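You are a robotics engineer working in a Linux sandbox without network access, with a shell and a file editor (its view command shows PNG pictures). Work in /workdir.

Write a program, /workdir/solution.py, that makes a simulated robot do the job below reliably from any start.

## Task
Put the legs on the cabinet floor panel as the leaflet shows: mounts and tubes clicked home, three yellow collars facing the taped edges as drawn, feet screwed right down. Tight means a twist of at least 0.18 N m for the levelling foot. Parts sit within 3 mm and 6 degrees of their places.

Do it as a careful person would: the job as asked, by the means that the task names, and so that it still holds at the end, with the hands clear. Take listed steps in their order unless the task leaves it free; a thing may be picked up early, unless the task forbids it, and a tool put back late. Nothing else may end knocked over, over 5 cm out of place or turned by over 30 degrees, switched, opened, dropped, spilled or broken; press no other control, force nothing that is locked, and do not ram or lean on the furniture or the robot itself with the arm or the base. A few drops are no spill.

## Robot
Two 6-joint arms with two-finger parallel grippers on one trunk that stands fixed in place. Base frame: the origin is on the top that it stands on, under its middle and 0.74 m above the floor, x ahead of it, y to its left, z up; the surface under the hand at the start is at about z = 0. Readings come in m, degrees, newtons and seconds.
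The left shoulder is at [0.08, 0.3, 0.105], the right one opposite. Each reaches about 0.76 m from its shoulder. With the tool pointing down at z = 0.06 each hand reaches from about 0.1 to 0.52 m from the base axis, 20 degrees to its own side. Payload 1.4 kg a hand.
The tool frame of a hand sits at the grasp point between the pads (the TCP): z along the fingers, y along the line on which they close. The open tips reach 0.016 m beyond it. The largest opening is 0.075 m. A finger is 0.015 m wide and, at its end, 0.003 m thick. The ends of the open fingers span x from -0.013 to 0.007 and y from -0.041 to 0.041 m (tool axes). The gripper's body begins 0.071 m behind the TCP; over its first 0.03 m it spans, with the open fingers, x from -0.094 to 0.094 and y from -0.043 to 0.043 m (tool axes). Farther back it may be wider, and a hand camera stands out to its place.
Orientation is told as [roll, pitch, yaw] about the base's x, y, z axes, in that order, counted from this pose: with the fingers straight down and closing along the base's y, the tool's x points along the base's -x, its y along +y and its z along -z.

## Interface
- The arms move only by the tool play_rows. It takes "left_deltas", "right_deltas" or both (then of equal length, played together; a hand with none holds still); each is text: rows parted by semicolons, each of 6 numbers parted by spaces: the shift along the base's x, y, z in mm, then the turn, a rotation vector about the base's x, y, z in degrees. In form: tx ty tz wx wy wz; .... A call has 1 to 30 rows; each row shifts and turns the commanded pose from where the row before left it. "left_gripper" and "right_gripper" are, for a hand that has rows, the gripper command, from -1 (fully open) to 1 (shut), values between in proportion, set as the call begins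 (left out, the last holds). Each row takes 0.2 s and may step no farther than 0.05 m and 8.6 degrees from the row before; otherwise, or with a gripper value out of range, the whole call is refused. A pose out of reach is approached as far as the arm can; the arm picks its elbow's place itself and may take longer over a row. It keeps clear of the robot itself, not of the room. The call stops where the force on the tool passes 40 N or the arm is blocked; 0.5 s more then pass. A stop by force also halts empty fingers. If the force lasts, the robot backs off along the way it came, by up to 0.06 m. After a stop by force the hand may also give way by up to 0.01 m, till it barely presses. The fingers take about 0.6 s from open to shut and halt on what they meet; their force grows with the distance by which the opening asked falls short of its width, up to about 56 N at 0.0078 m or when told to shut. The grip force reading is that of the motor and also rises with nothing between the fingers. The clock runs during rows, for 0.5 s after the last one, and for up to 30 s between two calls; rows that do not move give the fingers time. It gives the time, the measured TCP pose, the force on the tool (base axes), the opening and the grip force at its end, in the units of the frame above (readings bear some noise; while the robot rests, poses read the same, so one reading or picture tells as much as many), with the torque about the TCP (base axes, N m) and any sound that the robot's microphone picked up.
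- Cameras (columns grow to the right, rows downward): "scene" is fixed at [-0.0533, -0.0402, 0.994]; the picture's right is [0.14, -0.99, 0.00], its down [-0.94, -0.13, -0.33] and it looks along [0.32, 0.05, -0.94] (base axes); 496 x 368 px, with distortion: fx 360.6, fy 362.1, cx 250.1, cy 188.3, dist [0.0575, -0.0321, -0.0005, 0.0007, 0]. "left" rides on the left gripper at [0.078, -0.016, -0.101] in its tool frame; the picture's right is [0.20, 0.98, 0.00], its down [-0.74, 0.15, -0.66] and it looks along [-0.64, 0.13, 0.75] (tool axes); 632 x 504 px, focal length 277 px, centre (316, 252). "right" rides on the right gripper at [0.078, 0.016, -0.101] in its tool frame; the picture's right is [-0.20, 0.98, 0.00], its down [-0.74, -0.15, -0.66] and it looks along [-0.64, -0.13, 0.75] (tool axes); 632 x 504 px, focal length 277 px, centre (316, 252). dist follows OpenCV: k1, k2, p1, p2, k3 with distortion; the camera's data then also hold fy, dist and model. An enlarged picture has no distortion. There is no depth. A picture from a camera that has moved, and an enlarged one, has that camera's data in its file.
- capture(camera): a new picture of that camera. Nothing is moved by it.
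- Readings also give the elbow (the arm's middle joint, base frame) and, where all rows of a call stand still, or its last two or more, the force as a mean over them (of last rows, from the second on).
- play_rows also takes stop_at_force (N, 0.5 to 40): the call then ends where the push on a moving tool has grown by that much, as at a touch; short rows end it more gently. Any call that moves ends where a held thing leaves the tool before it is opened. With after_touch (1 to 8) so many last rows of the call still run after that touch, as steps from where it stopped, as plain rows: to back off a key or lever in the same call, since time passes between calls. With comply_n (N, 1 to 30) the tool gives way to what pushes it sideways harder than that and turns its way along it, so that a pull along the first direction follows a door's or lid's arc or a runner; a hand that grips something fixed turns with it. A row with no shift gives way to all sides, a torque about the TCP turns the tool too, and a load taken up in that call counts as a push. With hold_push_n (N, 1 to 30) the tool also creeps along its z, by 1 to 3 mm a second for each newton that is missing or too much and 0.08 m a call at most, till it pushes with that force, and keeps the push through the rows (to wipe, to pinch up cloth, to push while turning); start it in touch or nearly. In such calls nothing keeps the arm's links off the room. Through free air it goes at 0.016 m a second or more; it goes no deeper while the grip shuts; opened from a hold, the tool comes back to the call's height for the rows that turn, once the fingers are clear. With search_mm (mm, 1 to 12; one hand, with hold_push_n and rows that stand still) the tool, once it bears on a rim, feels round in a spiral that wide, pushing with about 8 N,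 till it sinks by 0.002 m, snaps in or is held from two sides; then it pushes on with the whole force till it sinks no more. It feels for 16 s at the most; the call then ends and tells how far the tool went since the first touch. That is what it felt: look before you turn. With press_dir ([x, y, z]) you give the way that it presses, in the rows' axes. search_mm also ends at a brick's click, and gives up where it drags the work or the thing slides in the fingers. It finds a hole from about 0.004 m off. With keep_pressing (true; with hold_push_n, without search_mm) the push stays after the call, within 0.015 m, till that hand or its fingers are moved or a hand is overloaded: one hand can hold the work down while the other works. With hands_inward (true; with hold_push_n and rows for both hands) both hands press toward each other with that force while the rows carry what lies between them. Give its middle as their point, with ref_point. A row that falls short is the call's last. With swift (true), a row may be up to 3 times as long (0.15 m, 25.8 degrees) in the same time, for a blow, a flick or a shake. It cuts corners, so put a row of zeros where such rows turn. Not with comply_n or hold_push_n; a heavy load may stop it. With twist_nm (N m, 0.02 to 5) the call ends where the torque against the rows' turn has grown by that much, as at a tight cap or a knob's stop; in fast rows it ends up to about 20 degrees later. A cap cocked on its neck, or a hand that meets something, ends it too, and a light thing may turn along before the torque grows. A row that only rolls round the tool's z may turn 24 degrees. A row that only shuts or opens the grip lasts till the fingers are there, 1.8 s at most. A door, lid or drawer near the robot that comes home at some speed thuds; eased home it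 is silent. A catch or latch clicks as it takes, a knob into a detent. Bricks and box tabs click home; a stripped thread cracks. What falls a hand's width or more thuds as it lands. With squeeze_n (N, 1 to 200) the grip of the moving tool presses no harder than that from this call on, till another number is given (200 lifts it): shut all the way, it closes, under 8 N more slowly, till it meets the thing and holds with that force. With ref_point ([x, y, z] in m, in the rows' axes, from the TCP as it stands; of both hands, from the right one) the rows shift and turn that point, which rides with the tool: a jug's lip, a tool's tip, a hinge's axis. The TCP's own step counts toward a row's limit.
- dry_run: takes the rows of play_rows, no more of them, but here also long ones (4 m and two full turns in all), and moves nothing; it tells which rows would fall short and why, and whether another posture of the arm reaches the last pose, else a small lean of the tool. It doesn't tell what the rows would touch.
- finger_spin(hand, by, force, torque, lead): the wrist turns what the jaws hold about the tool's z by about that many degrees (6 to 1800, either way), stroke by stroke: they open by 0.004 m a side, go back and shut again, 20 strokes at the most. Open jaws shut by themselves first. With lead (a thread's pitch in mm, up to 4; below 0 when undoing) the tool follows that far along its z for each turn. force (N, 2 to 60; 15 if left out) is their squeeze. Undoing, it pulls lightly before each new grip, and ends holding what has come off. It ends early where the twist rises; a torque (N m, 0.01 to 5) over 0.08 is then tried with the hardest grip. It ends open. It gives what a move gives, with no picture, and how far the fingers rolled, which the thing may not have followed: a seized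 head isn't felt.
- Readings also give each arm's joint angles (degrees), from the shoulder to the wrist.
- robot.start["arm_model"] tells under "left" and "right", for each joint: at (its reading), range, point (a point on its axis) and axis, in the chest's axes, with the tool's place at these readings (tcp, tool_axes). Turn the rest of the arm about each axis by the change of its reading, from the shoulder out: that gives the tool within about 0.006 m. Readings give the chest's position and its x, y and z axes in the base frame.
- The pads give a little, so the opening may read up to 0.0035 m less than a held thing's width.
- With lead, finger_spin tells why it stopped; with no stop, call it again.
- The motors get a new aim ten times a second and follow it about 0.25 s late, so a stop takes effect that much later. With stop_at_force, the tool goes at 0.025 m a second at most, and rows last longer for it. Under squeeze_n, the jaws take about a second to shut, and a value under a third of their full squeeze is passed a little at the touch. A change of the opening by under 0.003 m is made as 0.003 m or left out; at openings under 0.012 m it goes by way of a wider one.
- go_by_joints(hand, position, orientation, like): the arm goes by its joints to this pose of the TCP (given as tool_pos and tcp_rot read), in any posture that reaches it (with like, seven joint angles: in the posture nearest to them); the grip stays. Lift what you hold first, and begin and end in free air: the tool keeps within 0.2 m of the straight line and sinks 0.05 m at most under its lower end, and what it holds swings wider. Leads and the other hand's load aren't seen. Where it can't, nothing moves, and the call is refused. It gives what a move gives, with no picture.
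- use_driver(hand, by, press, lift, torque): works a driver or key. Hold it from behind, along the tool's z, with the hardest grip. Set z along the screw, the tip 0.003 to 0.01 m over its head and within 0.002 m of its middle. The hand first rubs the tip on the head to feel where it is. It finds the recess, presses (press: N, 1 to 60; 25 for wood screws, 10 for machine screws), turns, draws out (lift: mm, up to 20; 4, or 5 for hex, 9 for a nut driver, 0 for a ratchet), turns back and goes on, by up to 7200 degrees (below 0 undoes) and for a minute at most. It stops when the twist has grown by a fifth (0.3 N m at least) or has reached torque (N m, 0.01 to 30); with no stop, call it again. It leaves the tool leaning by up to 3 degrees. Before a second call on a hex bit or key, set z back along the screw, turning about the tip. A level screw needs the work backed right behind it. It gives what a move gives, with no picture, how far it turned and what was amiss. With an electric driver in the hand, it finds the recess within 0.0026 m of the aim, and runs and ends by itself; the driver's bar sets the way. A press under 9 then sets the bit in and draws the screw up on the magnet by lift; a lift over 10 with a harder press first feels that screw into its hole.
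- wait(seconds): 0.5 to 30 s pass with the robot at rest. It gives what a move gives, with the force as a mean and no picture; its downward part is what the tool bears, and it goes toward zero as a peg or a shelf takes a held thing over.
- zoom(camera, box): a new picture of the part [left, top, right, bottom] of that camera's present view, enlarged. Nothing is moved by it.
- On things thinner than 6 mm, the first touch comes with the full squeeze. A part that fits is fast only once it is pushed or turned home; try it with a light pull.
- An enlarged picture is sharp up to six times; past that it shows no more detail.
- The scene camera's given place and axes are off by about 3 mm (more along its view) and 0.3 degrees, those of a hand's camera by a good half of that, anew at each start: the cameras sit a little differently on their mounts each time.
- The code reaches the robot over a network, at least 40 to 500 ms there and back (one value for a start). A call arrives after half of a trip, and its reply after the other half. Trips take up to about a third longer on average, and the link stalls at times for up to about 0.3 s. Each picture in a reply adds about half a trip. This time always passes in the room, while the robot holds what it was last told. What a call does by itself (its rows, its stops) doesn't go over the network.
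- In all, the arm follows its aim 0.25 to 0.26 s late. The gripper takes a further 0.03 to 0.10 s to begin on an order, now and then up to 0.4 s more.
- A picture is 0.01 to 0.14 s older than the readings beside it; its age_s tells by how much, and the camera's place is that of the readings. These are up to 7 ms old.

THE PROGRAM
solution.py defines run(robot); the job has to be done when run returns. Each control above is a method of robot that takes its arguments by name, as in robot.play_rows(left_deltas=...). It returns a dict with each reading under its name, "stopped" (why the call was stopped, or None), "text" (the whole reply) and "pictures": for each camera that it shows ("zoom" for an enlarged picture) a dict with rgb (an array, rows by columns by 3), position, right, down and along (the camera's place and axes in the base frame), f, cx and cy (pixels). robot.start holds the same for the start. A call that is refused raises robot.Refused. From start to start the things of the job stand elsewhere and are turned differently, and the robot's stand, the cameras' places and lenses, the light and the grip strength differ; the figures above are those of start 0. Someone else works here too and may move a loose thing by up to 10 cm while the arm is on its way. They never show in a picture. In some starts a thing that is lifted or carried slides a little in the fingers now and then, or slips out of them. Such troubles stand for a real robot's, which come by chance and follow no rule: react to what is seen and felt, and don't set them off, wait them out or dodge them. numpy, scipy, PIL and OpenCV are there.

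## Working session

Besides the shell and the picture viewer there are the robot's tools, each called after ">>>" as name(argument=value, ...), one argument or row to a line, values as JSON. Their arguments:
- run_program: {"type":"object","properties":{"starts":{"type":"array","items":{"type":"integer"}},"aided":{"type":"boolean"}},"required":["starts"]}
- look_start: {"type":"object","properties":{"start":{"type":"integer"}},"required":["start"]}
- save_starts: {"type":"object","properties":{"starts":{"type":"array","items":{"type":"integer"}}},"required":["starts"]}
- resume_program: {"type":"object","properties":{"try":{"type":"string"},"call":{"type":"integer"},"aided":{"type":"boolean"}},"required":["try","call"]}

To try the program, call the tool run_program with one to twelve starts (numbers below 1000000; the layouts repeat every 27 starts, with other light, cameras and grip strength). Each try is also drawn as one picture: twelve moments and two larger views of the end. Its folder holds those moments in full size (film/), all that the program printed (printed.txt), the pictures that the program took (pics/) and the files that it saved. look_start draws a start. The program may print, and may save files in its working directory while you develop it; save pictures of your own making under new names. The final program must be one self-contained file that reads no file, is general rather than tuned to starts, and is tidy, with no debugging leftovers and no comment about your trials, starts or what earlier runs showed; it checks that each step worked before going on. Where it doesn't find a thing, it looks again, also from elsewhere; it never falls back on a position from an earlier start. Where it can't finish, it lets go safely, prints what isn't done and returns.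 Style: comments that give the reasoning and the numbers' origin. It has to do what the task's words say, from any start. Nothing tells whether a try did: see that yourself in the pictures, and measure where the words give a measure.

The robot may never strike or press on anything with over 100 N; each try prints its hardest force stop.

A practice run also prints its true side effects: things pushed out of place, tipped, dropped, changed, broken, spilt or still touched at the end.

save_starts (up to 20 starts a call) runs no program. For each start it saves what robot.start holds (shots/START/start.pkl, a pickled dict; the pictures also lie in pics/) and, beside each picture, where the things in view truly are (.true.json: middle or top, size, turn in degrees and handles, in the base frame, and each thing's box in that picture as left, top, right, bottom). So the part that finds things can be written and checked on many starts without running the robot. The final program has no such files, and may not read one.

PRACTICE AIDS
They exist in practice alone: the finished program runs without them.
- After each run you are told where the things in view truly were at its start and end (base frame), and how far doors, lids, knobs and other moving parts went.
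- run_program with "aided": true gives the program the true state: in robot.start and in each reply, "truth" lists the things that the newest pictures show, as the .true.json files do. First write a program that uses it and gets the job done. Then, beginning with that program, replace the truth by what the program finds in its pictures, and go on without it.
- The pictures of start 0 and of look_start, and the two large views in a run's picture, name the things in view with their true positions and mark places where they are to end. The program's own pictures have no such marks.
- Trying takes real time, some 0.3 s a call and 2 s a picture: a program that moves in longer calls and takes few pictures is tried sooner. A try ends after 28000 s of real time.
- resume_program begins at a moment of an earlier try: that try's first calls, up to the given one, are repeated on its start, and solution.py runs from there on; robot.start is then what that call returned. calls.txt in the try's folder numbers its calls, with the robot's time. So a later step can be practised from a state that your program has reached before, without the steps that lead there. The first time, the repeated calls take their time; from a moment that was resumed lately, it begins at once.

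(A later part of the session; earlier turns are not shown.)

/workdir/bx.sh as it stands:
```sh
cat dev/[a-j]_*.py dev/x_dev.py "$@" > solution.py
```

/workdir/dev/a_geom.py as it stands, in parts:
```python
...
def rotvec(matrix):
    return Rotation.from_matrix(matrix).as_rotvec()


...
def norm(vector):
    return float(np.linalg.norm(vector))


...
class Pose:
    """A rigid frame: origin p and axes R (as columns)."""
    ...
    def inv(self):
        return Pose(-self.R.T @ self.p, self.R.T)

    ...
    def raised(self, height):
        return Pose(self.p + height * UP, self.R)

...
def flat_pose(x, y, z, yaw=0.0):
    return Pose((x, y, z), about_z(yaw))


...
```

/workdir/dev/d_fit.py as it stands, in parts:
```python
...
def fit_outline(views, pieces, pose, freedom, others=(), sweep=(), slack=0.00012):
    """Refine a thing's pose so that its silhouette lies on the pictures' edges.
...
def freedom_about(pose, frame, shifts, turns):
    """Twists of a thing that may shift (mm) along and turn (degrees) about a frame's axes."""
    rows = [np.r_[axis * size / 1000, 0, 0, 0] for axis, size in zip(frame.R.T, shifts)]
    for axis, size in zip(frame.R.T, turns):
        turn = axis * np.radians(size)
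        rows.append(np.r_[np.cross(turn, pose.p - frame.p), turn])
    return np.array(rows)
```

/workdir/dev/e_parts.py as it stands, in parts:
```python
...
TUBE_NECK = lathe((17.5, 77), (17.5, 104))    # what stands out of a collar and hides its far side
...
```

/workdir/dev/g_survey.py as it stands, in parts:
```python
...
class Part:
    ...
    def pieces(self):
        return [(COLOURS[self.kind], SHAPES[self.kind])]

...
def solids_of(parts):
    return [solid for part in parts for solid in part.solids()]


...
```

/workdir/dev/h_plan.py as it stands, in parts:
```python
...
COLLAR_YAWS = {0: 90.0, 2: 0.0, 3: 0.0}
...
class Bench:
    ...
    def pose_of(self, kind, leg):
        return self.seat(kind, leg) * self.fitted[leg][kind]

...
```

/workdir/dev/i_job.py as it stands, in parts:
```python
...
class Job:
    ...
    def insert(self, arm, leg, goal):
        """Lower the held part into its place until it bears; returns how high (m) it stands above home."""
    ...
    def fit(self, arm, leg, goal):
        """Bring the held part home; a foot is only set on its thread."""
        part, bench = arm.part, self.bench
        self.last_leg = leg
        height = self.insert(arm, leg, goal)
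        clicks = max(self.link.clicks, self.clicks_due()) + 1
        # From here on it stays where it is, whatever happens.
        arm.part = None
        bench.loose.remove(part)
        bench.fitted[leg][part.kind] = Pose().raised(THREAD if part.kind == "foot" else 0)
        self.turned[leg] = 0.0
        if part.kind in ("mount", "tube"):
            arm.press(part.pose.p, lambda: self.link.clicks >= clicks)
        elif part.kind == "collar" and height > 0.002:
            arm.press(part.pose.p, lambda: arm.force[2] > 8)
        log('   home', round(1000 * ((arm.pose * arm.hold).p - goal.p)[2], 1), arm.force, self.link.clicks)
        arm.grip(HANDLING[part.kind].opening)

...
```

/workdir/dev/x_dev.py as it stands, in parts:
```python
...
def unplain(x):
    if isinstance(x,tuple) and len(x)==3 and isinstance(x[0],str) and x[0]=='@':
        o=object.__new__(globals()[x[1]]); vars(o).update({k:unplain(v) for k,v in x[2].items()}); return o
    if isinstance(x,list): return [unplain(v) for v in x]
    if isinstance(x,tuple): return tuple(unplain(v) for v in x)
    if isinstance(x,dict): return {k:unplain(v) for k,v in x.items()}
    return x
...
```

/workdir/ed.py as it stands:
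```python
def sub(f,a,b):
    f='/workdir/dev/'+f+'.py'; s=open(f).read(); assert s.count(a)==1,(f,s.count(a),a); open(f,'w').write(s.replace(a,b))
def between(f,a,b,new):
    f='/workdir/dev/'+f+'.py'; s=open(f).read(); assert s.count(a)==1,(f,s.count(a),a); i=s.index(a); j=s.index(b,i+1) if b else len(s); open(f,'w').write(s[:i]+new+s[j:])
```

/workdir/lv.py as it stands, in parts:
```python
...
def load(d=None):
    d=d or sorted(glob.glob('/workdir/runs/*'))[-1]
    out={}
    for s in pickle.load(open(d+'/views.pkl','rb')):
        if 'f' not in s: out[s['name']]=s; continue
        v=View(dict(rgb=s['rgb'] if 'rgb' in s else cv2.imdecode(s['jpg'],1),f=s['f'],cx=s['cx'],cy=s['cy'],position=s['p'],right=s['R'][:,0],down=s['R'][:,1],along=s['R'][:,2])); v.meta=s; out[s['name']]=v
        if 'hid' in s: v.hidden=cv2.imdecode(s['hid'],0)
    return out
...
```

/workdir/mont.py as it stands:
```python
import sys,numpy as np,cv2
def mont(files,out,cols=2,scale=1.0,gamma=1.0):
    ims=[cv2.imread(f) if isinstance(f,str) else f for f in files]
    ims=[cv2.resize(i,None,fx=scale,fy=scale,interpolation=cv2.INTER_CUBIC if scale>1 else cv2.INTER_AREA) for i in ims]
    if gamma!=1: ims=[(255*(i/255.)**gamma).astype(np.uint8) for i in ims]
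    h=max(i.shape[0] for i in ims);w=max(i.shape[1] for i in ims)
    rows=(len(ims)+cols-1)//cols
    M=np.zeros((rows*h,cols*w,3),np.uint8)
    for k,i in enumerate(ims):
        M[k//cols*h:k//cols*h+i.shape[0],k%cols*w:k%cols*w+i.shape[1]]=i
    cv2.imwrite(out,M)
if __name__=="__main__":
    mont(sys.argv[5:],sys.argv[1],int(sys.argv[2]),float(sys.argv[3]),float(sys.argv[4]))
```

>>> resume_program(
  try="058_start110",
  call=1058,
  aided=true,
)

```text
start 110: the program ran to its end; ended at 1717 s after 5 calls; force stops 0; side effects: none; picture: runs/059_start110/film.png
truly, at the start (base frame, m): cabinet floor panel middle [0.313, 0.137, 0.009], turned -85.0 degrees; plinth collar middle [0.38, 0.326, 0.012], turned -85.0 degrees; plinth collar middle [0.446, 0.436, 0.012], turned -106.0 degrees; plinth collar middle [0.469, 0.329, 0.012], turned 12.0 degrees; leg mount middle [0.183, 0.347, 0.018], turned -62.0 degrees; leg tube middle [0.378, -0.046, 0.052], turned -93.0 degrees; levelling foot middle [0.189, -0.058, 0.021], turned -99.0 degrees; leg mount middle [0.167, 0.442, 0.018], turned -120.0 degrees; leg tube middle [0.381, -0.109, 0.052], turned -101.0 degrees; levelling foot middle [0.089, -0.098, 0.021], turned -60.0 degrees; leg mount middle [0.293, 0.349, 0.018], turned -93.0 degrees; leg tube middle [0.471, -0.049, 0.052], turned -119.0 degrees; levelling foot middle [0.289, -0.061, 0.021], turned -89.0 degrees; leg mount middle [0.305, 0.437, 0.018], turned -73.0 degrees; leg tube middle [0.549, -0.047, 0.052], turned -52.0 degrees; levelling foot middle [0.25, -0.162, 0.021], turned -111.0 degrees
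truly, at the end (base frame, m): cabinet floor panel middle [0.313, 0.137, 0.009], turned -86.0 degrees; plinth collar middle [0.212, 0.221, 0.096], turned -86.0 degrees; plinth collar middle [0.227, 0.038, 0.096], turned -86.0 degrees; plinth collar middle [0.411, 0.043, 0.097], turned 7.0 degrees; leg mount middle [0.234, 0.038, 0.027], turned -176.0 degrees; leg tube middle [0.219, 0.222, 0.074], turned -61.0 degrees; levelling foot middle [0.219, 0.222, 0.121], turned -53.0 degrees; leg mount middle [0.219, 0.222, 0.027], turned -85.0 degrees; leg tube middle [0.234, 0.038, 0.074], turned -116.0 degrees; levelling foot middle [0.395, 0.235, 0.121], turned 10.0 degrees; leg mount middle [0.395, 0.235, 0.027], turned -85.0 degrees; leg tube middle [0.395, 0.235, 0.074], turned -95.0 degrees; levelling foot middle [0.234, 0.038, 0.121], turned -66.0 degrees; leg mount middle [0.409, 0.052, 0.027], turned -86.0 degrees; leg tube middle [0.409, 0.052, 0.074], turned 11.0 degrees; levelling foot middle [0.409, 0.052, 0.121], turned -80.0 degrees
cene {'name': 'leg tube', 'centre': [0.234, 0.038, 0.074], 'size': [0.042, 0.042, 0.104], 'yaw': -116.0, 'tilt': 0, 'foot_top_z': [0.022, 0.126]}
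scene {'name': 'leg tube', 'centre': [0.395, 0.235, 0.074], 'size': [0.042, 0.042, 0.104], 'yaw': -95.0, 'tilt': 0, 'foot_top_z': [0.022, 0.126]}
scene {'name': 'leg tube', 'centre': [0.409, 0.052, 0.074], 'size': [0.042, 0.042, 0.104], 'yaw': 11.0, 'tilt': 0, 'foot_top_z': [0.022, 0.126]}
left {'name': 'plinth collar', 'centre': [0.212, 0.221, 0.096], 'size': [0.042, 0.048, 0.024], 'yaw': -86.0, 'tilt': 0, 'foot_top_z': [0.084, 0.108]}
left {'name': 'plinth collar', 'centre': [0.227, 0.038, 0.096], 'size': [0.042, 0.048, 0.024], 'yaw': -86.0, 'tilt': 0, 'foot_top_z': [0.084, 0.108]}
left {'name': 'plinth collar', 'centre': [0.411, 0.043, 0.097], 'size': [0.042, 0.048, 0.024], 'yaw': 7.0, 'tilt': 4, 'foot_top_z': [0.083, 0.111]}
left {'name': 'leg tube', 'centre': [0.219, 0.222, 0.074], 'size': [0.042, 0.042, 0.104], 'yaw': -61.0, 'tilt': 0, 'foot_top_z': [0.022, 0.126]}
left {'name': 'leg tube', 'centre': [0.234, 0.038, 0.074], 'size': [0.042, 0.042, 0.104], 'yaw': -116.0, 'tilt': 0, 'foot_top_z': [0.022, 0.126]}
left {'name': 'leg tube', 'centre': [0.395, 0.235, 0.074], 'size': [0.042, 0.042, 0.104], 'yaw': -95.0, 'tilt': 0, 'foot_top_z': [0.022, 0.126]}
left {'name': 'leg tube', 'centre': [0.409, 0.052, 0.074], 'size': [0.042, 0.042, 0.104], 'yaw': 11.0, 'tilt': 0, 'foot_top_z': [0.022, 0.126]}
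right {'name': 'plinth collar', 'centre': [0.212, 0.221, 0.096], 'size': [0.042, 0.048, 0.024], 'yaw': -86.0, 'tilt': 0, 'foot_top_z': [0.084, 0.108]}
right {'name': 'plinth collar', 'centre': [0.227, 0.038, 0.096], 'size': [0.042, 0.048, 0.024], 'yaw': -86.0, 'tilt': 0, 'foot_top_z': [0.084, 0.108]}
right {'name': 'plinth collar', 'centre': [0.411, 0.043, 0.097], 'size': [0.042, 0.048, 0.024], 'yaw': 7.0, 'tilt': 4, 'foot_top_z': [0.083, 0.111]}
right {'name': 'leg tube', 'centre': [0.219, 0.222, 0.074], 'size': [0.042, 0.042, 0.104], 'yaw': -61.0, 'tilt': 0, 'foot_top_z': [0.022, 0.126]}
right {'name': 'leg tube', 'centre': [0.234, 0.038, 0.074], 'size': [0.042, 0.042, 0.104], 'yaw': -116.0, 'tilt': 0, 'foot_top_z': [0.022, 0.126]}
right {'name': 'leg tube', 'centre': [0.395, 0.235, 0.074], 'size': [0.042, 0.042, 0.104], 'yaw': -95.0, 'tilt': 0, 'foot_top_z': [0.022, 0.126]}
right {'name': 'leg tube', 'centre': [0.409, 0.052, 0.074], 'size': [0.042, 0.042, 0.104], 'yaw': 11.0, 'tilt': 0, 'foot_top_z': [0.022, 0.126]}
```

```bash
cd /workdir && cat ld.py; sh bx.sh
```

```text
from lv import *
exec(open('/workdir/dev/x_dev.py').read().split('def checkpoint')[0].split('def plain')[1].join(['def plain','']))
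def job_at(d,call):
    S=[p for p in pickle.load(open(f'/workdir/runs/{d}/points.pkl','rb')) if p[0]>=call][0][1]
    j=unplain(S); j.bench.worked_out={}; j.bench.clutter=j.bench.clutter.astype(np.float32)
    return j
```

```bash
cd /workdir && cat lv.py; cat > t60.py <<'E'
from ld import *
import glob,sys
for d in sorted(glob.glob('runs/058_*')+glob.glob('runs/057_*')):
    S=pickle.load(open(d+'/views.pkl','rb')); pts=pickle.load(open(d+'/points.pkl','rb'))
    job=unplain(pts[-1][1]); b=job.bench
    out={}
    for i,s in enumerate(S):
        if s['name'].endswith('fitted') and len(s['fits'][0][0])>10:
            v=view_of(s) if 'view_of' in globals() else None
            break
    break
print([k for k in globals() if not k.startswith('_')][-30:])
E
python3 t60.py
```

```text
import pickle,glob,sys,os
for f in sorted(glob.glob(os.environ.get('DEV','/workdir/dev')+'/[a-j]_*.py')): exec(open(f).read())
from mont import mont
np.set_printoptions(precision=2,suppress=True,linewidth=170)
def load(d=None):
    d=d or sorted(glob.glob('/workdir/runs/*'))[-1]
    out={}
    for s in pickle.load(open(d+'/views.pkl','rb')):
        if 'f' not in s: out[s['name']]=s; continue
        v=View(dict(rgb=s['rgb'] if 'rgb' in s else cv2.imdecode(s['jpg'],1),f=s['f'],cx=s['cx'],cy=s['cy'],position=s['p'],right=s['R'][:,0],down=s['R'][:,1],along=s['R'][:,2])); v.meta=s; out[s['name']]=v
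        if 'hid' in s: v.hidden=cv2.imdecode(s['hid'],0)
    return out
def bgr(v,gamma=0.55,flip=False,name=True):
    im=(255*(v.rgb[:,:,::-1]/255.)**gamma).astype(np.uint8).copy()
    for solids,p,R in v.meta.get('fits',()):
        P=Pose(p,R)
        for u in v.project(P(outline(v,solids,P)[0])): cv2.circle(im,(int(u[0]*8),int(u[1]*8)),5,(0,0,255) if v.hidden[int(u[1]),int(u[0])]==0 else (255,120,0),-1,cv2.LINE_AA,3)
    if flip: im=im[::-1,::-1].copy()
    if name: cv2.putText(im,v.meta['name'],(5,22),0,.7,(0,0,255),2)
    return im
KINDS={'leg mount':'mount','leg tube':'tube','plinth collar':'collar','levelling foot':'foot'}
def truth_parts(truth,panel=None):
    T=[t for t in truth if 'panel' in t['name']][0]; tp=flat_pose(*T['centre'][:2],.018,T['yaw']+90)
    M=panel*tp.inv() if panel is not None else Pose(); out=[]
    for t in truth:
        if t['name'] in KINDS:
            k=KINDS[t['name']]; P=flat_pose(*t['centre'][:2],t['foot_top_z'][0],t['yaw']+90)
            if k=='collar': P=P.shifted(P.R[:,0]*.0067)
            out.append((k,M*P))
    return M*tp,out
def survey_data(d):
    V=load(d); S=pickle.load(open(d+'/state.pkl','rb')); panel=Pose(*S['panel'])
    c=V['scene_close']; fix=match_holes(c,panel,.02)[0]*c.pose.inv()
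    for n,v in V.items():
        if n.startswith('scene'): v.pose=fix*v.pose
        v.hidden=cover(v,v.meta['block'],3)
    return V,S,panel
def log(*a,**k): pass
def save(*a,**k): pass
if __name__=="__main__":
    V=load(sorted(glob.glob('/workdir/runs/'+sys.argv[1]+'*'))[-1]); pat=sys.argv[4] if len(sys.argv)>4 else ''
    mont([bgr(v,flip=v.rgb.shape[0]>400) for n,v in V.items() if isinstance(v,View) and re.search(pat,n)],'v/a.png',int(sys.argv[2]),float(sys.argv[3]))
['LIGHT', 'FIRM', 'STEADYING', 'MOST_STEPS', 'MOST_TROUBLES', 'MOST_REPEATS', 'MOST_PLANS', 'SWINGS', 'Job', 'run', 'mont', 'load', 'bgr', 'KINDS', 'truth_parts', 'survey_data', 'log', 'save', 'plain', 'unplain', 'job_at', 'd', 'S', 'pts', 'job', 'b', 'out', 'i', 's', 'v']
```

```bash
cd /workdir && cat > t60.py <<'E'
from ld import *
import glob,sys
from multiprocessing import Pool
def one(d):
    V=load(d); pts=pickle.load(open(d+'/points.pkl','rb')); out=[]
    for n,v in V.items():
        if n.endswith('fitted') and len(v.meta['fits'][0][0])>10:
            call=int(n[:-6]); b=unplain([p for p in pts if p[0]<call][-1][1]).bench
            panel=Pose(*V[f'{call}panel'].meta['fits'][0][1:]); P=Pose(*v.meta['fits'][0][1:]); seen=panel*b.panel.inv()
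            leg=min(COLLAR_YAWS,key=lambda l:norm((seen*b.seat('collar',l)).p-P.p))
            others=solids_of(Part(name,seen*b.pose_of(name,o)) for o,parts in enumerate(b.fitted) for name in parts if name=='foot' or (name=='collar' and o!=leg))
            others.append((seen*b.pose_of('tube',leg))(TUBE_NECK))
            seat=seen*b.seat('collar',leg); P=seat*flat_pose(0,0,0,(seat.inv()*P).yaw)
            fr=freedom_about(P,P.raised(0.01),(1.2,.7,1.5),(1.5,2.5,5))
            pose,share,length=fit_outline([v],Part('collar',P).pieces(),P,fr,others,(),0.0002)
            o=seat.inv()*pose
            out.append((leg,call,'foot' in b.fitted[leg],round(share,2),1000*(o([-.0067,0,.012])-[-.0067,0,.012]),np.degrees(rotvec(o.R))))
    return d,out
with Pool(8) as p:
    for d,out in p.map(one,sorted(sum((glob.glob('runs/'+a+'*') for a in sys.argv[1:]),[]))):
        for leg in COLLAR_YAWS:
            print(d[5:],leg,' | '.join(f"{'F' if o[2] else ' '} x{o[4][0]:5.1f} z{o[4][2]:5.1f} ty{o[5][1]:5.1f} tx{o[5][0]:5.1f}" for o in out if o[0]==leg))
E
python3 t60.py 058 057
```

```text
057_start31 0   x  0.5 z -0.8 ty -0.2 tx -0.5 | F x  0.6 z -0.7 ty  0.1 tx -0.3
057_start31 2   x -1.5 z -0.7 ty -1.4 tx -0.5 | F x -0.4 z -0.5 ty -0.2 tx  0.0 | F x -0.5 z -0.4 ty -0.1 tx  0.1
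057_start31 3   x  0.8 z -0.9 ty -0.7 tx  0.1 | F x  0.8 z -0.8 ty -0.8 tx  0.3 | F x  0.7 z -0.4 ty -0.6 tx -0.4
057_start32 0   x  0.2 z -0.3 ty  0.8 tx -0.6 | F x  0.8 z -0.4 ty  0.8 tx -0.5
057_start32 2   x -0.7 z  0.7 ty  0.8 tx -0.8 | F x  0.4 z -0.7 ty -0.1 tx -1.2 | F x  0.5 z -1.0 ty -0.3 tx -1.1
057_start32 3   x  0.3 z -1.0 ty -0.5 tx -1.0 | F x  0.3 z -0.6 ty -0.3 tx -0.7 | F x  0.3 z -0.6 ty -0.4 tx -1.0
057_start33 0   x  0.5 z -0.9 ty  0.2 tx -0.8 | F x  0.5 z -1.0 ty  0.4 tx -0.6
057_start33 2   x  0.4 z -0.9 ty -0.2 tx  0.8 | F x  0.4 z -0.9 ty -0.1 tx  0.8 | F x  0.4 z -0.8 ty -0.2 tx  0.8
057_start33 3   x  0.4 z -1.0 ty -0.4 tx -0.7 | F x  0.4 z -0.7 ty -0.5 tx -0.8 | F x  0.4 z -0.8 ty -0.4 tx -0.6
057_start37 0   x -0.4 z -0.3 ty  0.7 tx -0.0 | F x -0.2 z -0.5 ty  0.7 tx -0.4
057_start37 2   x -0.7 z -0.9 ty  0.2 tx  0.4 |   x -1.0 z -0.6 ty  0.1 tx  0.1 |   x -0.6 z -0.8 ty  0.0 tx  0.3 | F x -0.1 z -1.1 ty -0.3 tx  0.4 | F x -0.7 z -0.5 ty -0.1 tx  0.2 | F x -0.3 z -0.8 ty -0.1 tx  0.4 | F x -0.4 z -1.0 ty  0.1 tx  0.6 | F x -0.8 z -0.5 ty  0.0 tx  0.1 | F x -0.4 z -0.7 ty  0.0 tx  0.3
057_start37 3   x  0.8 z -1.2 ty -0.4 tx -1.2 | F x  0.7 z -0.9 ty -0.7 tx -1.4 | F x  0.7 z -1.0 ty -0.6 tx -1.3
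057_start38 0   x  0.5 z -0.7 ty  0.1 tx -0.2 | F x  0.6 z -0.7 ty -0.2 tx -0.1
057_start38 2   x  0.0 z -0.6 ty  0.0 tx  0.3 | F x  0.0 z -0.5 ty -0.3 tx  0.2 | F x  0.1 z -0.5 ty -0.0 tx  0.3
057_start38 3   x -0.6 z -0.6 ty  0.1 tx  0.2 | F x -0.4 z  0.1 ty  0.1 tx  0.5 | F x -0.4 z  0.2 ty  0.0 tx  0.3
057_start40 0   x  0.0 z -0.5 ty  0.5 tx -0.8 | F x  0.1 z -0.7 ty  0.3 tx -0.6
057_start40 2   x  0.7 z -1.2 ty -0.2 tx  0.6 | F x  0.7 z -0.9 ty -0.5 tx  0.9 | F x  0.8 z -0.8 ty -0.5 tx  0.9
057_start40 3   x -0.1 z -1.4 ty -0.5 tx -1.7 | F x -0.0 z -1.3 ty -0.7 tx -2.0 | F x  0.1 z -1.6 ty -0.6 tx -1.9
057_start41 0   x -0.8 z  0.2 ty -0.6 tx  0.0 | F x  0.7 z -0.5 ty  0.1 tx -0.3
057_start41 2   x  0.4 z -0.8 ty -0.2 tx  0.4 | F x  0.4 z -0.6 ty -0.2 tx  0.5 | F x  0.5 z -0.7 ty -0.1 tx  0.3
057_start41 3   x -0.1 z -1.5 ty -0.3 tx -1.9 | F x  0.1 z -1.5 ty -0.2 tx -2.0 | F x  0.1 z -1.2 ty -0.7 tx -1.9
057_start42 0   x -0.1 z -0.5 ty  0.5 tx  0.1 | F x  0.1 z -0.2 ty  0.2 tx  0.2
057_start42 2   x -0.5 z -0.5 ty -0.1 tx  0.2 | F x -0.5 z  0.0 ty  0.1 tx  0.3 | F x -0.5 z  0.1 ty  0.1 tx  0.1
057_start42 3   x  0.1 z -0.3 ty -0.1 tx  0.2 | F x  0.1 z -0.2 ty -0.1 tx  0.4 | F x -0.0 z  0.2 ty -0.0 tx  0.3
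057_start43 0   x  0.0 z -0.4 ty  1.3 tx -0.9 | F x  0.2 z -0.6 ty  1.3 tx -1.0 | F x  0.1 z -0.6 ty  1.3 tx -1.0
057_start43 2   x  0.7 z -1.2 ty -0.0 tx  1.5 | F x  0.8 z -0.9 ty -0.8 tx  2.0 | F x  0.7 z -0.7 ty -0.8 tx  2.1
057_start43 3   x  0.7 z -1.7 ty -0.9 tx -1.4 | F x  0.8 z -1.5 ty -1.0 tx -1.5
057_start44 0   x -0.4 z  0.2 ty  0.1 tx  0.3 | F x -0.2 z  0.1 ty -0.1 tx  0.1
057_start44 2   x  0.3 z -0.7 ty  0.1 tx -0.0 | F x  0.3 z -0.5 ty -0.0 tx  0.1 | F x  0.2 z -0.4 ty -0.0 tx  0.1
057_start44 3   x  0.4 z -0.8 ty -0.5 tx -0.8 | F x  0.2 z -0.4 ty -0.7 tx -0.8 | F x  0.2 z -0.5 ty -0.5 tx -1.1
058_start108 0   x  0.2 z -0.4 ty  1.0 tx -0.9 |   x -0.2 z  0.4 ty  1.1 tx -1.0 |   x -0.1 z -0.2 ty  0.6 tx  0.1 |   x  0.0 z -0.2 ty  0.6 tx -0.8 |   x  0.3 z -0.4 ty  0.8 tx -0.7 |   x  0.4 z -0.6 ty  0.8 tx -0.9 | F x  0.5 z -0.7 ty  0.9 tx -1.1
058_start108 2   x  0.8 z -1.6 ty -0.4 tx  1.3 | F x  0.8 z -1.2 ty -1.0 tx  1.9 | F x  0.9 z -1.3 ty -0.6 tx  1.5
058_start108 3   x  0.5 z -1.7 ty -0.5 tx -1.5 | F x  0.5 z -1.4 ty -0.7 tx -1.8 | F x  0.5 z -1.5 ty -0.6 tx -1.8
058_start109 0   x  0.6 z -0.8 ty  0.9 tx -0.9 | F x  0.6 z -0.6 ty  0.6 tx -1.1
058_start109 2   x -0.0 z  0.0 ty  0.3 tx -0.4 | F x  0.3 z -0.4 ty -0.5 tx -0.4 | F x  0.5 z -0.7 ty -0.4 tx -0.4
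058_start109 3   x  0.3 z -0.7 ty -0.3 tx -0.2 | F x  0.2 z -0.3 ty -0.5 tx -0.4 | F x  0.3 z -0.5 ty -0.3 tx -0.5
058_start110 0   x -0.8 z  0.6 ty -0.1 tx  0.0 | F x -1.5 z  0.5 ty -2.8 tx  0.1
058_start110 2   x -0.1 z  0.1 ty  0.5 tx -0.9 | F x  0.6 z -0.9 ty -0.3 tx -1.1 | F x  0.7 z -0.9 ty -0.4 tx -0.9
058_start110 3   x -0.5 z -1.1 ty -0.5 tx -0.3 | F x -0.1 z -0.9 ty -0.6 tx  0.1 | F x -0.2 z -0.7 ty -0.3 tx -0.8
058_start111 0   x -0.4 z -0.0 ty  0.4 tx -0.0 | F x -0.1 z -0.4 ty  0.2 tx  0.4 | F x -0.1 z -0.4 ty  0.2 tx -0.0
058_start111 2   x -0.1 z -0.6 ty  0.2 tx -0.0 | F x  0.1 z -0.5 ty  0.1 tx  0.1 | F x -0.0 z -0.3 ty -0.2 tx  0.3
058_start111 3   x -1.2 z -0.4 ty  0.0 tx  0.2 | F x  0.1 z -0.3 ty -0.3 tx -0.4 | F x  0.0 z -0.2 ty -0.3 tx -0.3
058_start115 0   x -0.8 z -0.2 ty -0.7 tx  0.4 | F x -1.1 z -0.4 ty -3.0 tx -0.1 | F x -1.2 z -0.3 ty -3.2 tx -0.0
058_start115 2   x -0.5 z  0.3 ty  1.1 tx -1.0 | F x  0.5 z -0.9 ty -0.3 tx -1.1
058_start115 3   x  1.1 z -1.7 ty -0.6 tx -1.1 | F x  0.7 z -1.1 ty -0.8 tx -1.1 | F x  0.8 z -1.1 ty -0.7 tx -1.1
058_start116 0   x -0.5 z -0.1 ty  0.8 tx -0.3 | F x  0.0 z -0.7 ty  0.9 tx -0.9
058_start116 2   x  0.2 z -1.1 ty -0.5 tx  1.4 | F x  0.3 z -1.0 ty -0.6 tx  1.6 | F x  0.4 z -0.8 ty -0.4 tx  1.4
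058_start116 3   x -0.6 z  0.0 ty -0.1 tx  0.3 | F x -0.4 z  0.2 ty -0.1 tx  0.1 | F x -0.5 z  0.2 ty -0.2 tx -0.1
058_start117 0   x -0.6 z -0.1 ty  0.2 tx  0.5 | F x -0.1 z -0.8 ty  0.4 tx  0.3 | F x -0.1 z -0.6 ty  0.4 tx  0.3
058_start117 2   x  0.0 z -0.4 ty  0.0 tx  0.0 | F x -0.0 z -0.3 ty  0.0 tx -0.0 | F x  0.1 z -0.4 ty  0.2 tx -0.2
058_start117 3   x  0.6 z -1.1 ty -0.5 tx -1.2 | F x  0.6 z -1.1 ty -0.6 tx -1.3 | F x  0.6 z -1.0 ty -0.3 tx -1.3
058_start120 0   x  0.7 z -1.0 ty  0.1 tx -0.7 | F x  0.5 z -0.7 ty  0.3 tx -0.7
058_start120 2   x  0.1 z  0.0 ty  0.4 tx -0.1 | F x  0.5 z -0.5 ty -0.1 tx -0.5 | F x  0.6 z -0.5 ty -0.3 tx -0.2
058_start120 3   x -0.1 z -0.9 ty -0.2 tx -0.4 | F x  0.1 z -0.6 ty -0.3 tx -0.0 | F x  0.1 z -0.4 ty -0.3 tx -0.1
058_start126 0   x -0.2 z -0.3 ty  0.8 tx -0.2 | F x -0.0 z -0.7 ty  0.5 tx -0.3
058_start126 2   x  0.4 z -1.1 ty -0.0 tx  0.8 | F x  0.2 z -0.7 ty -0.2 tx  0.9 | F x  0.3 z -0.8 ty -0.4 tx  1.2
058_start126 3   x  1.0 z -1.8 ty -0.7 tx -1.9 | F x  0.9 z -1.6 ty -1.0 tx -2.0 | F x  1.0 z -1.7 ty -0.7 tx -1.8
058_start127 0   x -0.1 z -0.1 ty  0.1 tx -0.2 | F x  0.4 z -0.6 ty -0.0 tx -0.3 | F x  0.3 z -0.5 ty -0.1 tx -0.1
058_start127 2   x  0.3 z -0.9 ty -0.1 tx  0.3 | F x  0.3 z -0.5 ty -0.4 tx  0.4 | F x  0.4 z -0.6 ty -0.4 tx  0.5
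058_start127 3   x  0.3 z -0.3 ty -0.4 tx  0.0 | F x  0.2 z -0.1 ty -0.3 tx  0.0 | F x  0.1 z  0.0 ty -0.4 tx -0.1
```

```bash
cd /workdir && cat > p2.py <<'E'
from ed import *
sub('i_job','''        self.last_leg = leg
        height = self.insert(arm, leg, goal)
''','''        self.last_leg = leg
        if part.kind == "collar":    # at the plate's end of its play, it can slip off the tube's bead and tip by 4 degrees
            goal = goal * Pose((0.0006, 0, 0))
        height = self.insert(arm, leg, goal)
''')
E
python3 p2.py; grep -n '.\{121,\}' dev/[a-j]_*.py | grep -v ": *log(\|: *save(" | cut -c5-
```

```text
c_holes.py:10:TAPES = np.array([point for along in np.linspace(-0.04, 0.04, 17) for point in ([-0.115, along, 0], [along, -0.115, 0])])
c_holes.py:25:    good &= (stats[:, 4] > 0.5 * stats[:, 2] * stats[:, 3]) & view.inside(middles, stats[:, 2:4].max(1)[:, None] / 2 + 1)
c_holes.py:63:        fit = least_squares(lambda x: np.r_[(view.project(holes[hit], start.nudged(x)) - targets).ravel(), 0.1 * loose * x],
d_fit.py:91:        return np.mean([sample(image, (pixels + side * normals[:, ::-1] * [1, -1])[:, None] + offsets[..., None] * normals[:, None])
e_parts.py:13:    return np.vstack([np.c_[np.vstack([circle(22, 0, 0, start, end, 4), circle(bore, 0, 0, start, end, 2)]), np.full(6, z)]
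e_parts.py:23:    "collar": [ring_sector(a, a + 20) for a in range(40, 320, 20)] + [prism(circle(2.05, 15.8, y, count=12), 0.6, 15.1) for y in (13.2, -13.2)]
e_parts.py:40:        rings = [prism(rectangle(x0, x1, side * 500 * gap, side * (500 * gap + thick)), z, z)[:4] for z, x0, x1, thick in FINGER_CUTS]
f_arm.py:88:            self.note(self.link.call("play_rows", **{self.side + "_deltas": ";".join(rows[first:first + 30])}, **options))
f_arm.py:112:        stops = [self.posture(), self.within_reach(pose.raised(rise + 0.06)), self.kin.solve(pose.raised(rise)), self.kin.solve(pose)]
f_arm.py:115:        path = stops[:1] + [q for a, b, count in zip(stops, stops[1:], (12, 3, 2)) for q in np.linspace(a, b, count + 1)[1:]]
f_arm.py:165:            if self.force[2] > 4.5 or (done > 0.01 and step > 0.004 > 0.0015 > before - self.pose.p[2] and self.force[2] > 2):
f_arm.py:190:            if self.kin.margin(aim) > 0 and norm(self.kin.forward(aim)[0].p - point) < 0.15 and self.own_clearance(aim) > 0:
f_arm.py:213:        return self.play(self.twists_through([self.bearing(q, point, self.wound) for q in postures]) + [STILL], **options)
f_arm.py:224:        gaps = np.array([lifted - upper * np.maximum(lifted @ upper, 0)[:, None], np.maximum(standing - [0, 0, 0.081], 0),
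g_survey.py:158:                by_turn = [np.mean([(disc_mean(grid, 0, r - 3) if r else 0) * len(LEVELS) / np.count_nonzero(PROFILES[kind])
g_survey.py:162:            peaks = (score == cv2.dilate(score, np.ones((7, 7)))) & (score > (0.15 if lie == STANDING else 0.3)) & possible
g_survey.py:163:            places += [(score[i, j], resting(kind, flat_pose(MAP_X[i], MAP_Y[j], PANEL_TOP * on_panel[i, j], yaws[i, j]), lie))
g_survey.py:186:        freedom = freedom_about(pose, frame, (spread, spread, 2.0 if leaning else 0.5), (0.1, 3.0 if leaning else 0.1, 8))
g_survey.py:190:    part.pose, share, length = best_of(itertools.starmap(fit, itertools.product(spreads, turns)), 1.0 if part.fallen else 0.8)
g_survey.py:229:                  if norm((place - spot)[:2]) < 0.015 and rival not in tried and (rival.kind in missing or not rival.fallen)]
g_survey.py:252:    return fit_outline([view], pieces, start, freedom_about(start, start, (2, 2, 1), (0.15, 0.15, 1)), (), (0, 1, 5), 0.0004)
g_survey.py:281:             if any((other.kind, other.lie) == (part.kind, part.lie) and norm(other.pose.p - part.pose.p) < 0.012 for other in known)]
h_plan.py:18:LEANS, TURNS = (-42, -35, -28, -21, -14, -7, 0, 8, 15, 20, 25, 30, 35, 42, 50), range(0, 360, 10)    # of a grasp, in degrees
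h_plan.py:23:PARKED = np.array([0.27, 0.33, 0.23])    # the idle left hand: up and aside, but not beyond the mat, where other things stand
h_plan.py:70:        self.fitted = [{} for _ in LEG_PLACES]    # for each leg, kind: its height and turn, as a pose in its seat's frame
h_plan.py:92:        return [Part(kind, self.pose_of(kind, leg)) for leg, parts in enumerate(self.fitted) if leg != but_leg for kind in parts]
h_plan.py:99:                solids["black"] += [prism(circle(1000 * HOLE_RADIUS, *1000 * hole[:2]), 0, 0) for hole in HOLES[4 * leg:4 * leg + 4]]
h_plan.py:115:        cells = np.clip(np.round((points[:, :2] - [MAP_X[0], MAP_Y[0]]) / CELL).astype(int), 0, np.array(self.clutter.shape) - 1)
h_plan.py:139:        # The other arm stands at the mirror image of this one's stand, and the robot keeps the fingers' roots 0.11 m from it.
h_plan.py:142:        return (shortfall(margin, 10, 6) + shortfall(own, 0.014, 0.005) + shortfall(other, 0.125, 0.02) + shortfall(idle, 0.17, 0.02)
h_plan.py:143:                + shortfall(room, 0.03, 0.01) + shortfall(known, 0.013, 0.005) + min(shortfall(unknown, 0.005, 0.01), 8.0)
h_plan.py:177:        places += [here + about_z(way) @ [far, 0, 0] for far, way in ((0, 0), (0.04, 0), (0.05, -45), (0.05, 45), (0.08, -20))
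h_plan.py:184:        poses = [flat_pose(*place, yaw) * tipped(part.kind, *lie) for place in self.resting_places(part) for yaw in range(0, 360, 20)]
h_plan.py:220:                                                       if np.isfinite(costs(True, grip, side).min())] or [np.inf], axis=0)
h_plan.py:238:        puts = [self.stances(arms, kind, self.seat(kind, leg), handling.entry + 0.012, self.posts(but_leg=leg), handling.push)
h_plan.py:292:            risk = shortfall(room, 0.025, 0.008) + max(shortfall(known, 0.03, 0.01) + min(shortfall(unknown, 0.02, 0.02), 4)
h_plan.py:332:        gap = np.max([np.interp(z, cuts, fronts) - x, x - np.interp(z, cuts, backs), z - cuts[-1]], axis=0)[abs(y) > 21].min(initial=20)
i_job.py:16:AIMS = [(0, 0), (1.5, 0), (-1.5, 0), (0, 0), (0, 1.5), (0, -1.5), (3, 0), (-3, 0), (0, 0), (2, 2), (-2, -2), (2, -2), (-2, 2)]
i_job.py:44:            points, lowest = np.vstack([points, arm.hold(np.vstack(SHAPES[arm.part.kind])[::3])]), min(arm.pose.p[2], goal.p[2])
i_job.py:80:        """Take an empty hand to one (arm, pose) after another, leaving out those that it can't get to; yields the arm."""
i_job.py:81:        for arm, pose in itertools.islice(((arm, pose) for arm, pose in stations if not arm.part and self.way(arm, pose, FULL_GAP)), most):
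i_job.py:113:            pose, share, _ = best_of((panel_near(view, bench.pieces(), bench.panel, reach) for reach in (0.006, 0.12)), 0.7)
i_job.py:186:            freedom = freedom_about(bench.panel, bench.seat("mount", leg), (spread, spread, 1), (0.15, 0.15, 0.4 * spread))
i_job.py:308:        if part.kind == "collar":    # at the plate's end of its play, it can slip off the tube's bead and tip by 4 degrees
i_job.py:335:            costs = np.array([np.max([np.roll(costs, turn // 10, axis=2) for turn in range(-swing, swing + 1, 10)], axis=0)
i_job.py:341:            if all(self.gets_to(self.arms[a], pose * grasp_on(kind, 10 * k + turn, LEANS[b]), 0.01) for turn in {-swings[s], swings[s]}):
i_job.py:352:        others = solids_of(Part(name, seen * bench.pose_of(name, other)) for other, parts in enumerate(bench.fitted) for name in parts
i_job.py:353:                           if name == "foot" != kind or (COLOURS[name] == COLOURS[kind] and (name, other) != (kind, leg)))
i_job.py:425:        if not -55 < left <= 0 and not self.turn_foot(arm, leg, axis, min(left + 5, room) if left > 0 else room, twist_nm=0.24):
i_job.py:592:        costs = [bench.stance_cost(arm, pose * arm.hold.inv(), 0.025, points, posts) + bench.regret(arm, pose * arm.hold.inv())
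i_job.py:666:            for step in steps + [lambda: self.let_go(arm) if arm.part else arm.grip(arm.opening), lambda: self.park(arm)]:
i_job.py:670:        print(f"Not done: {'; '.join(faults)}." if faults else "Done: four legs are clicked home, with their collars and tight feet.")
```

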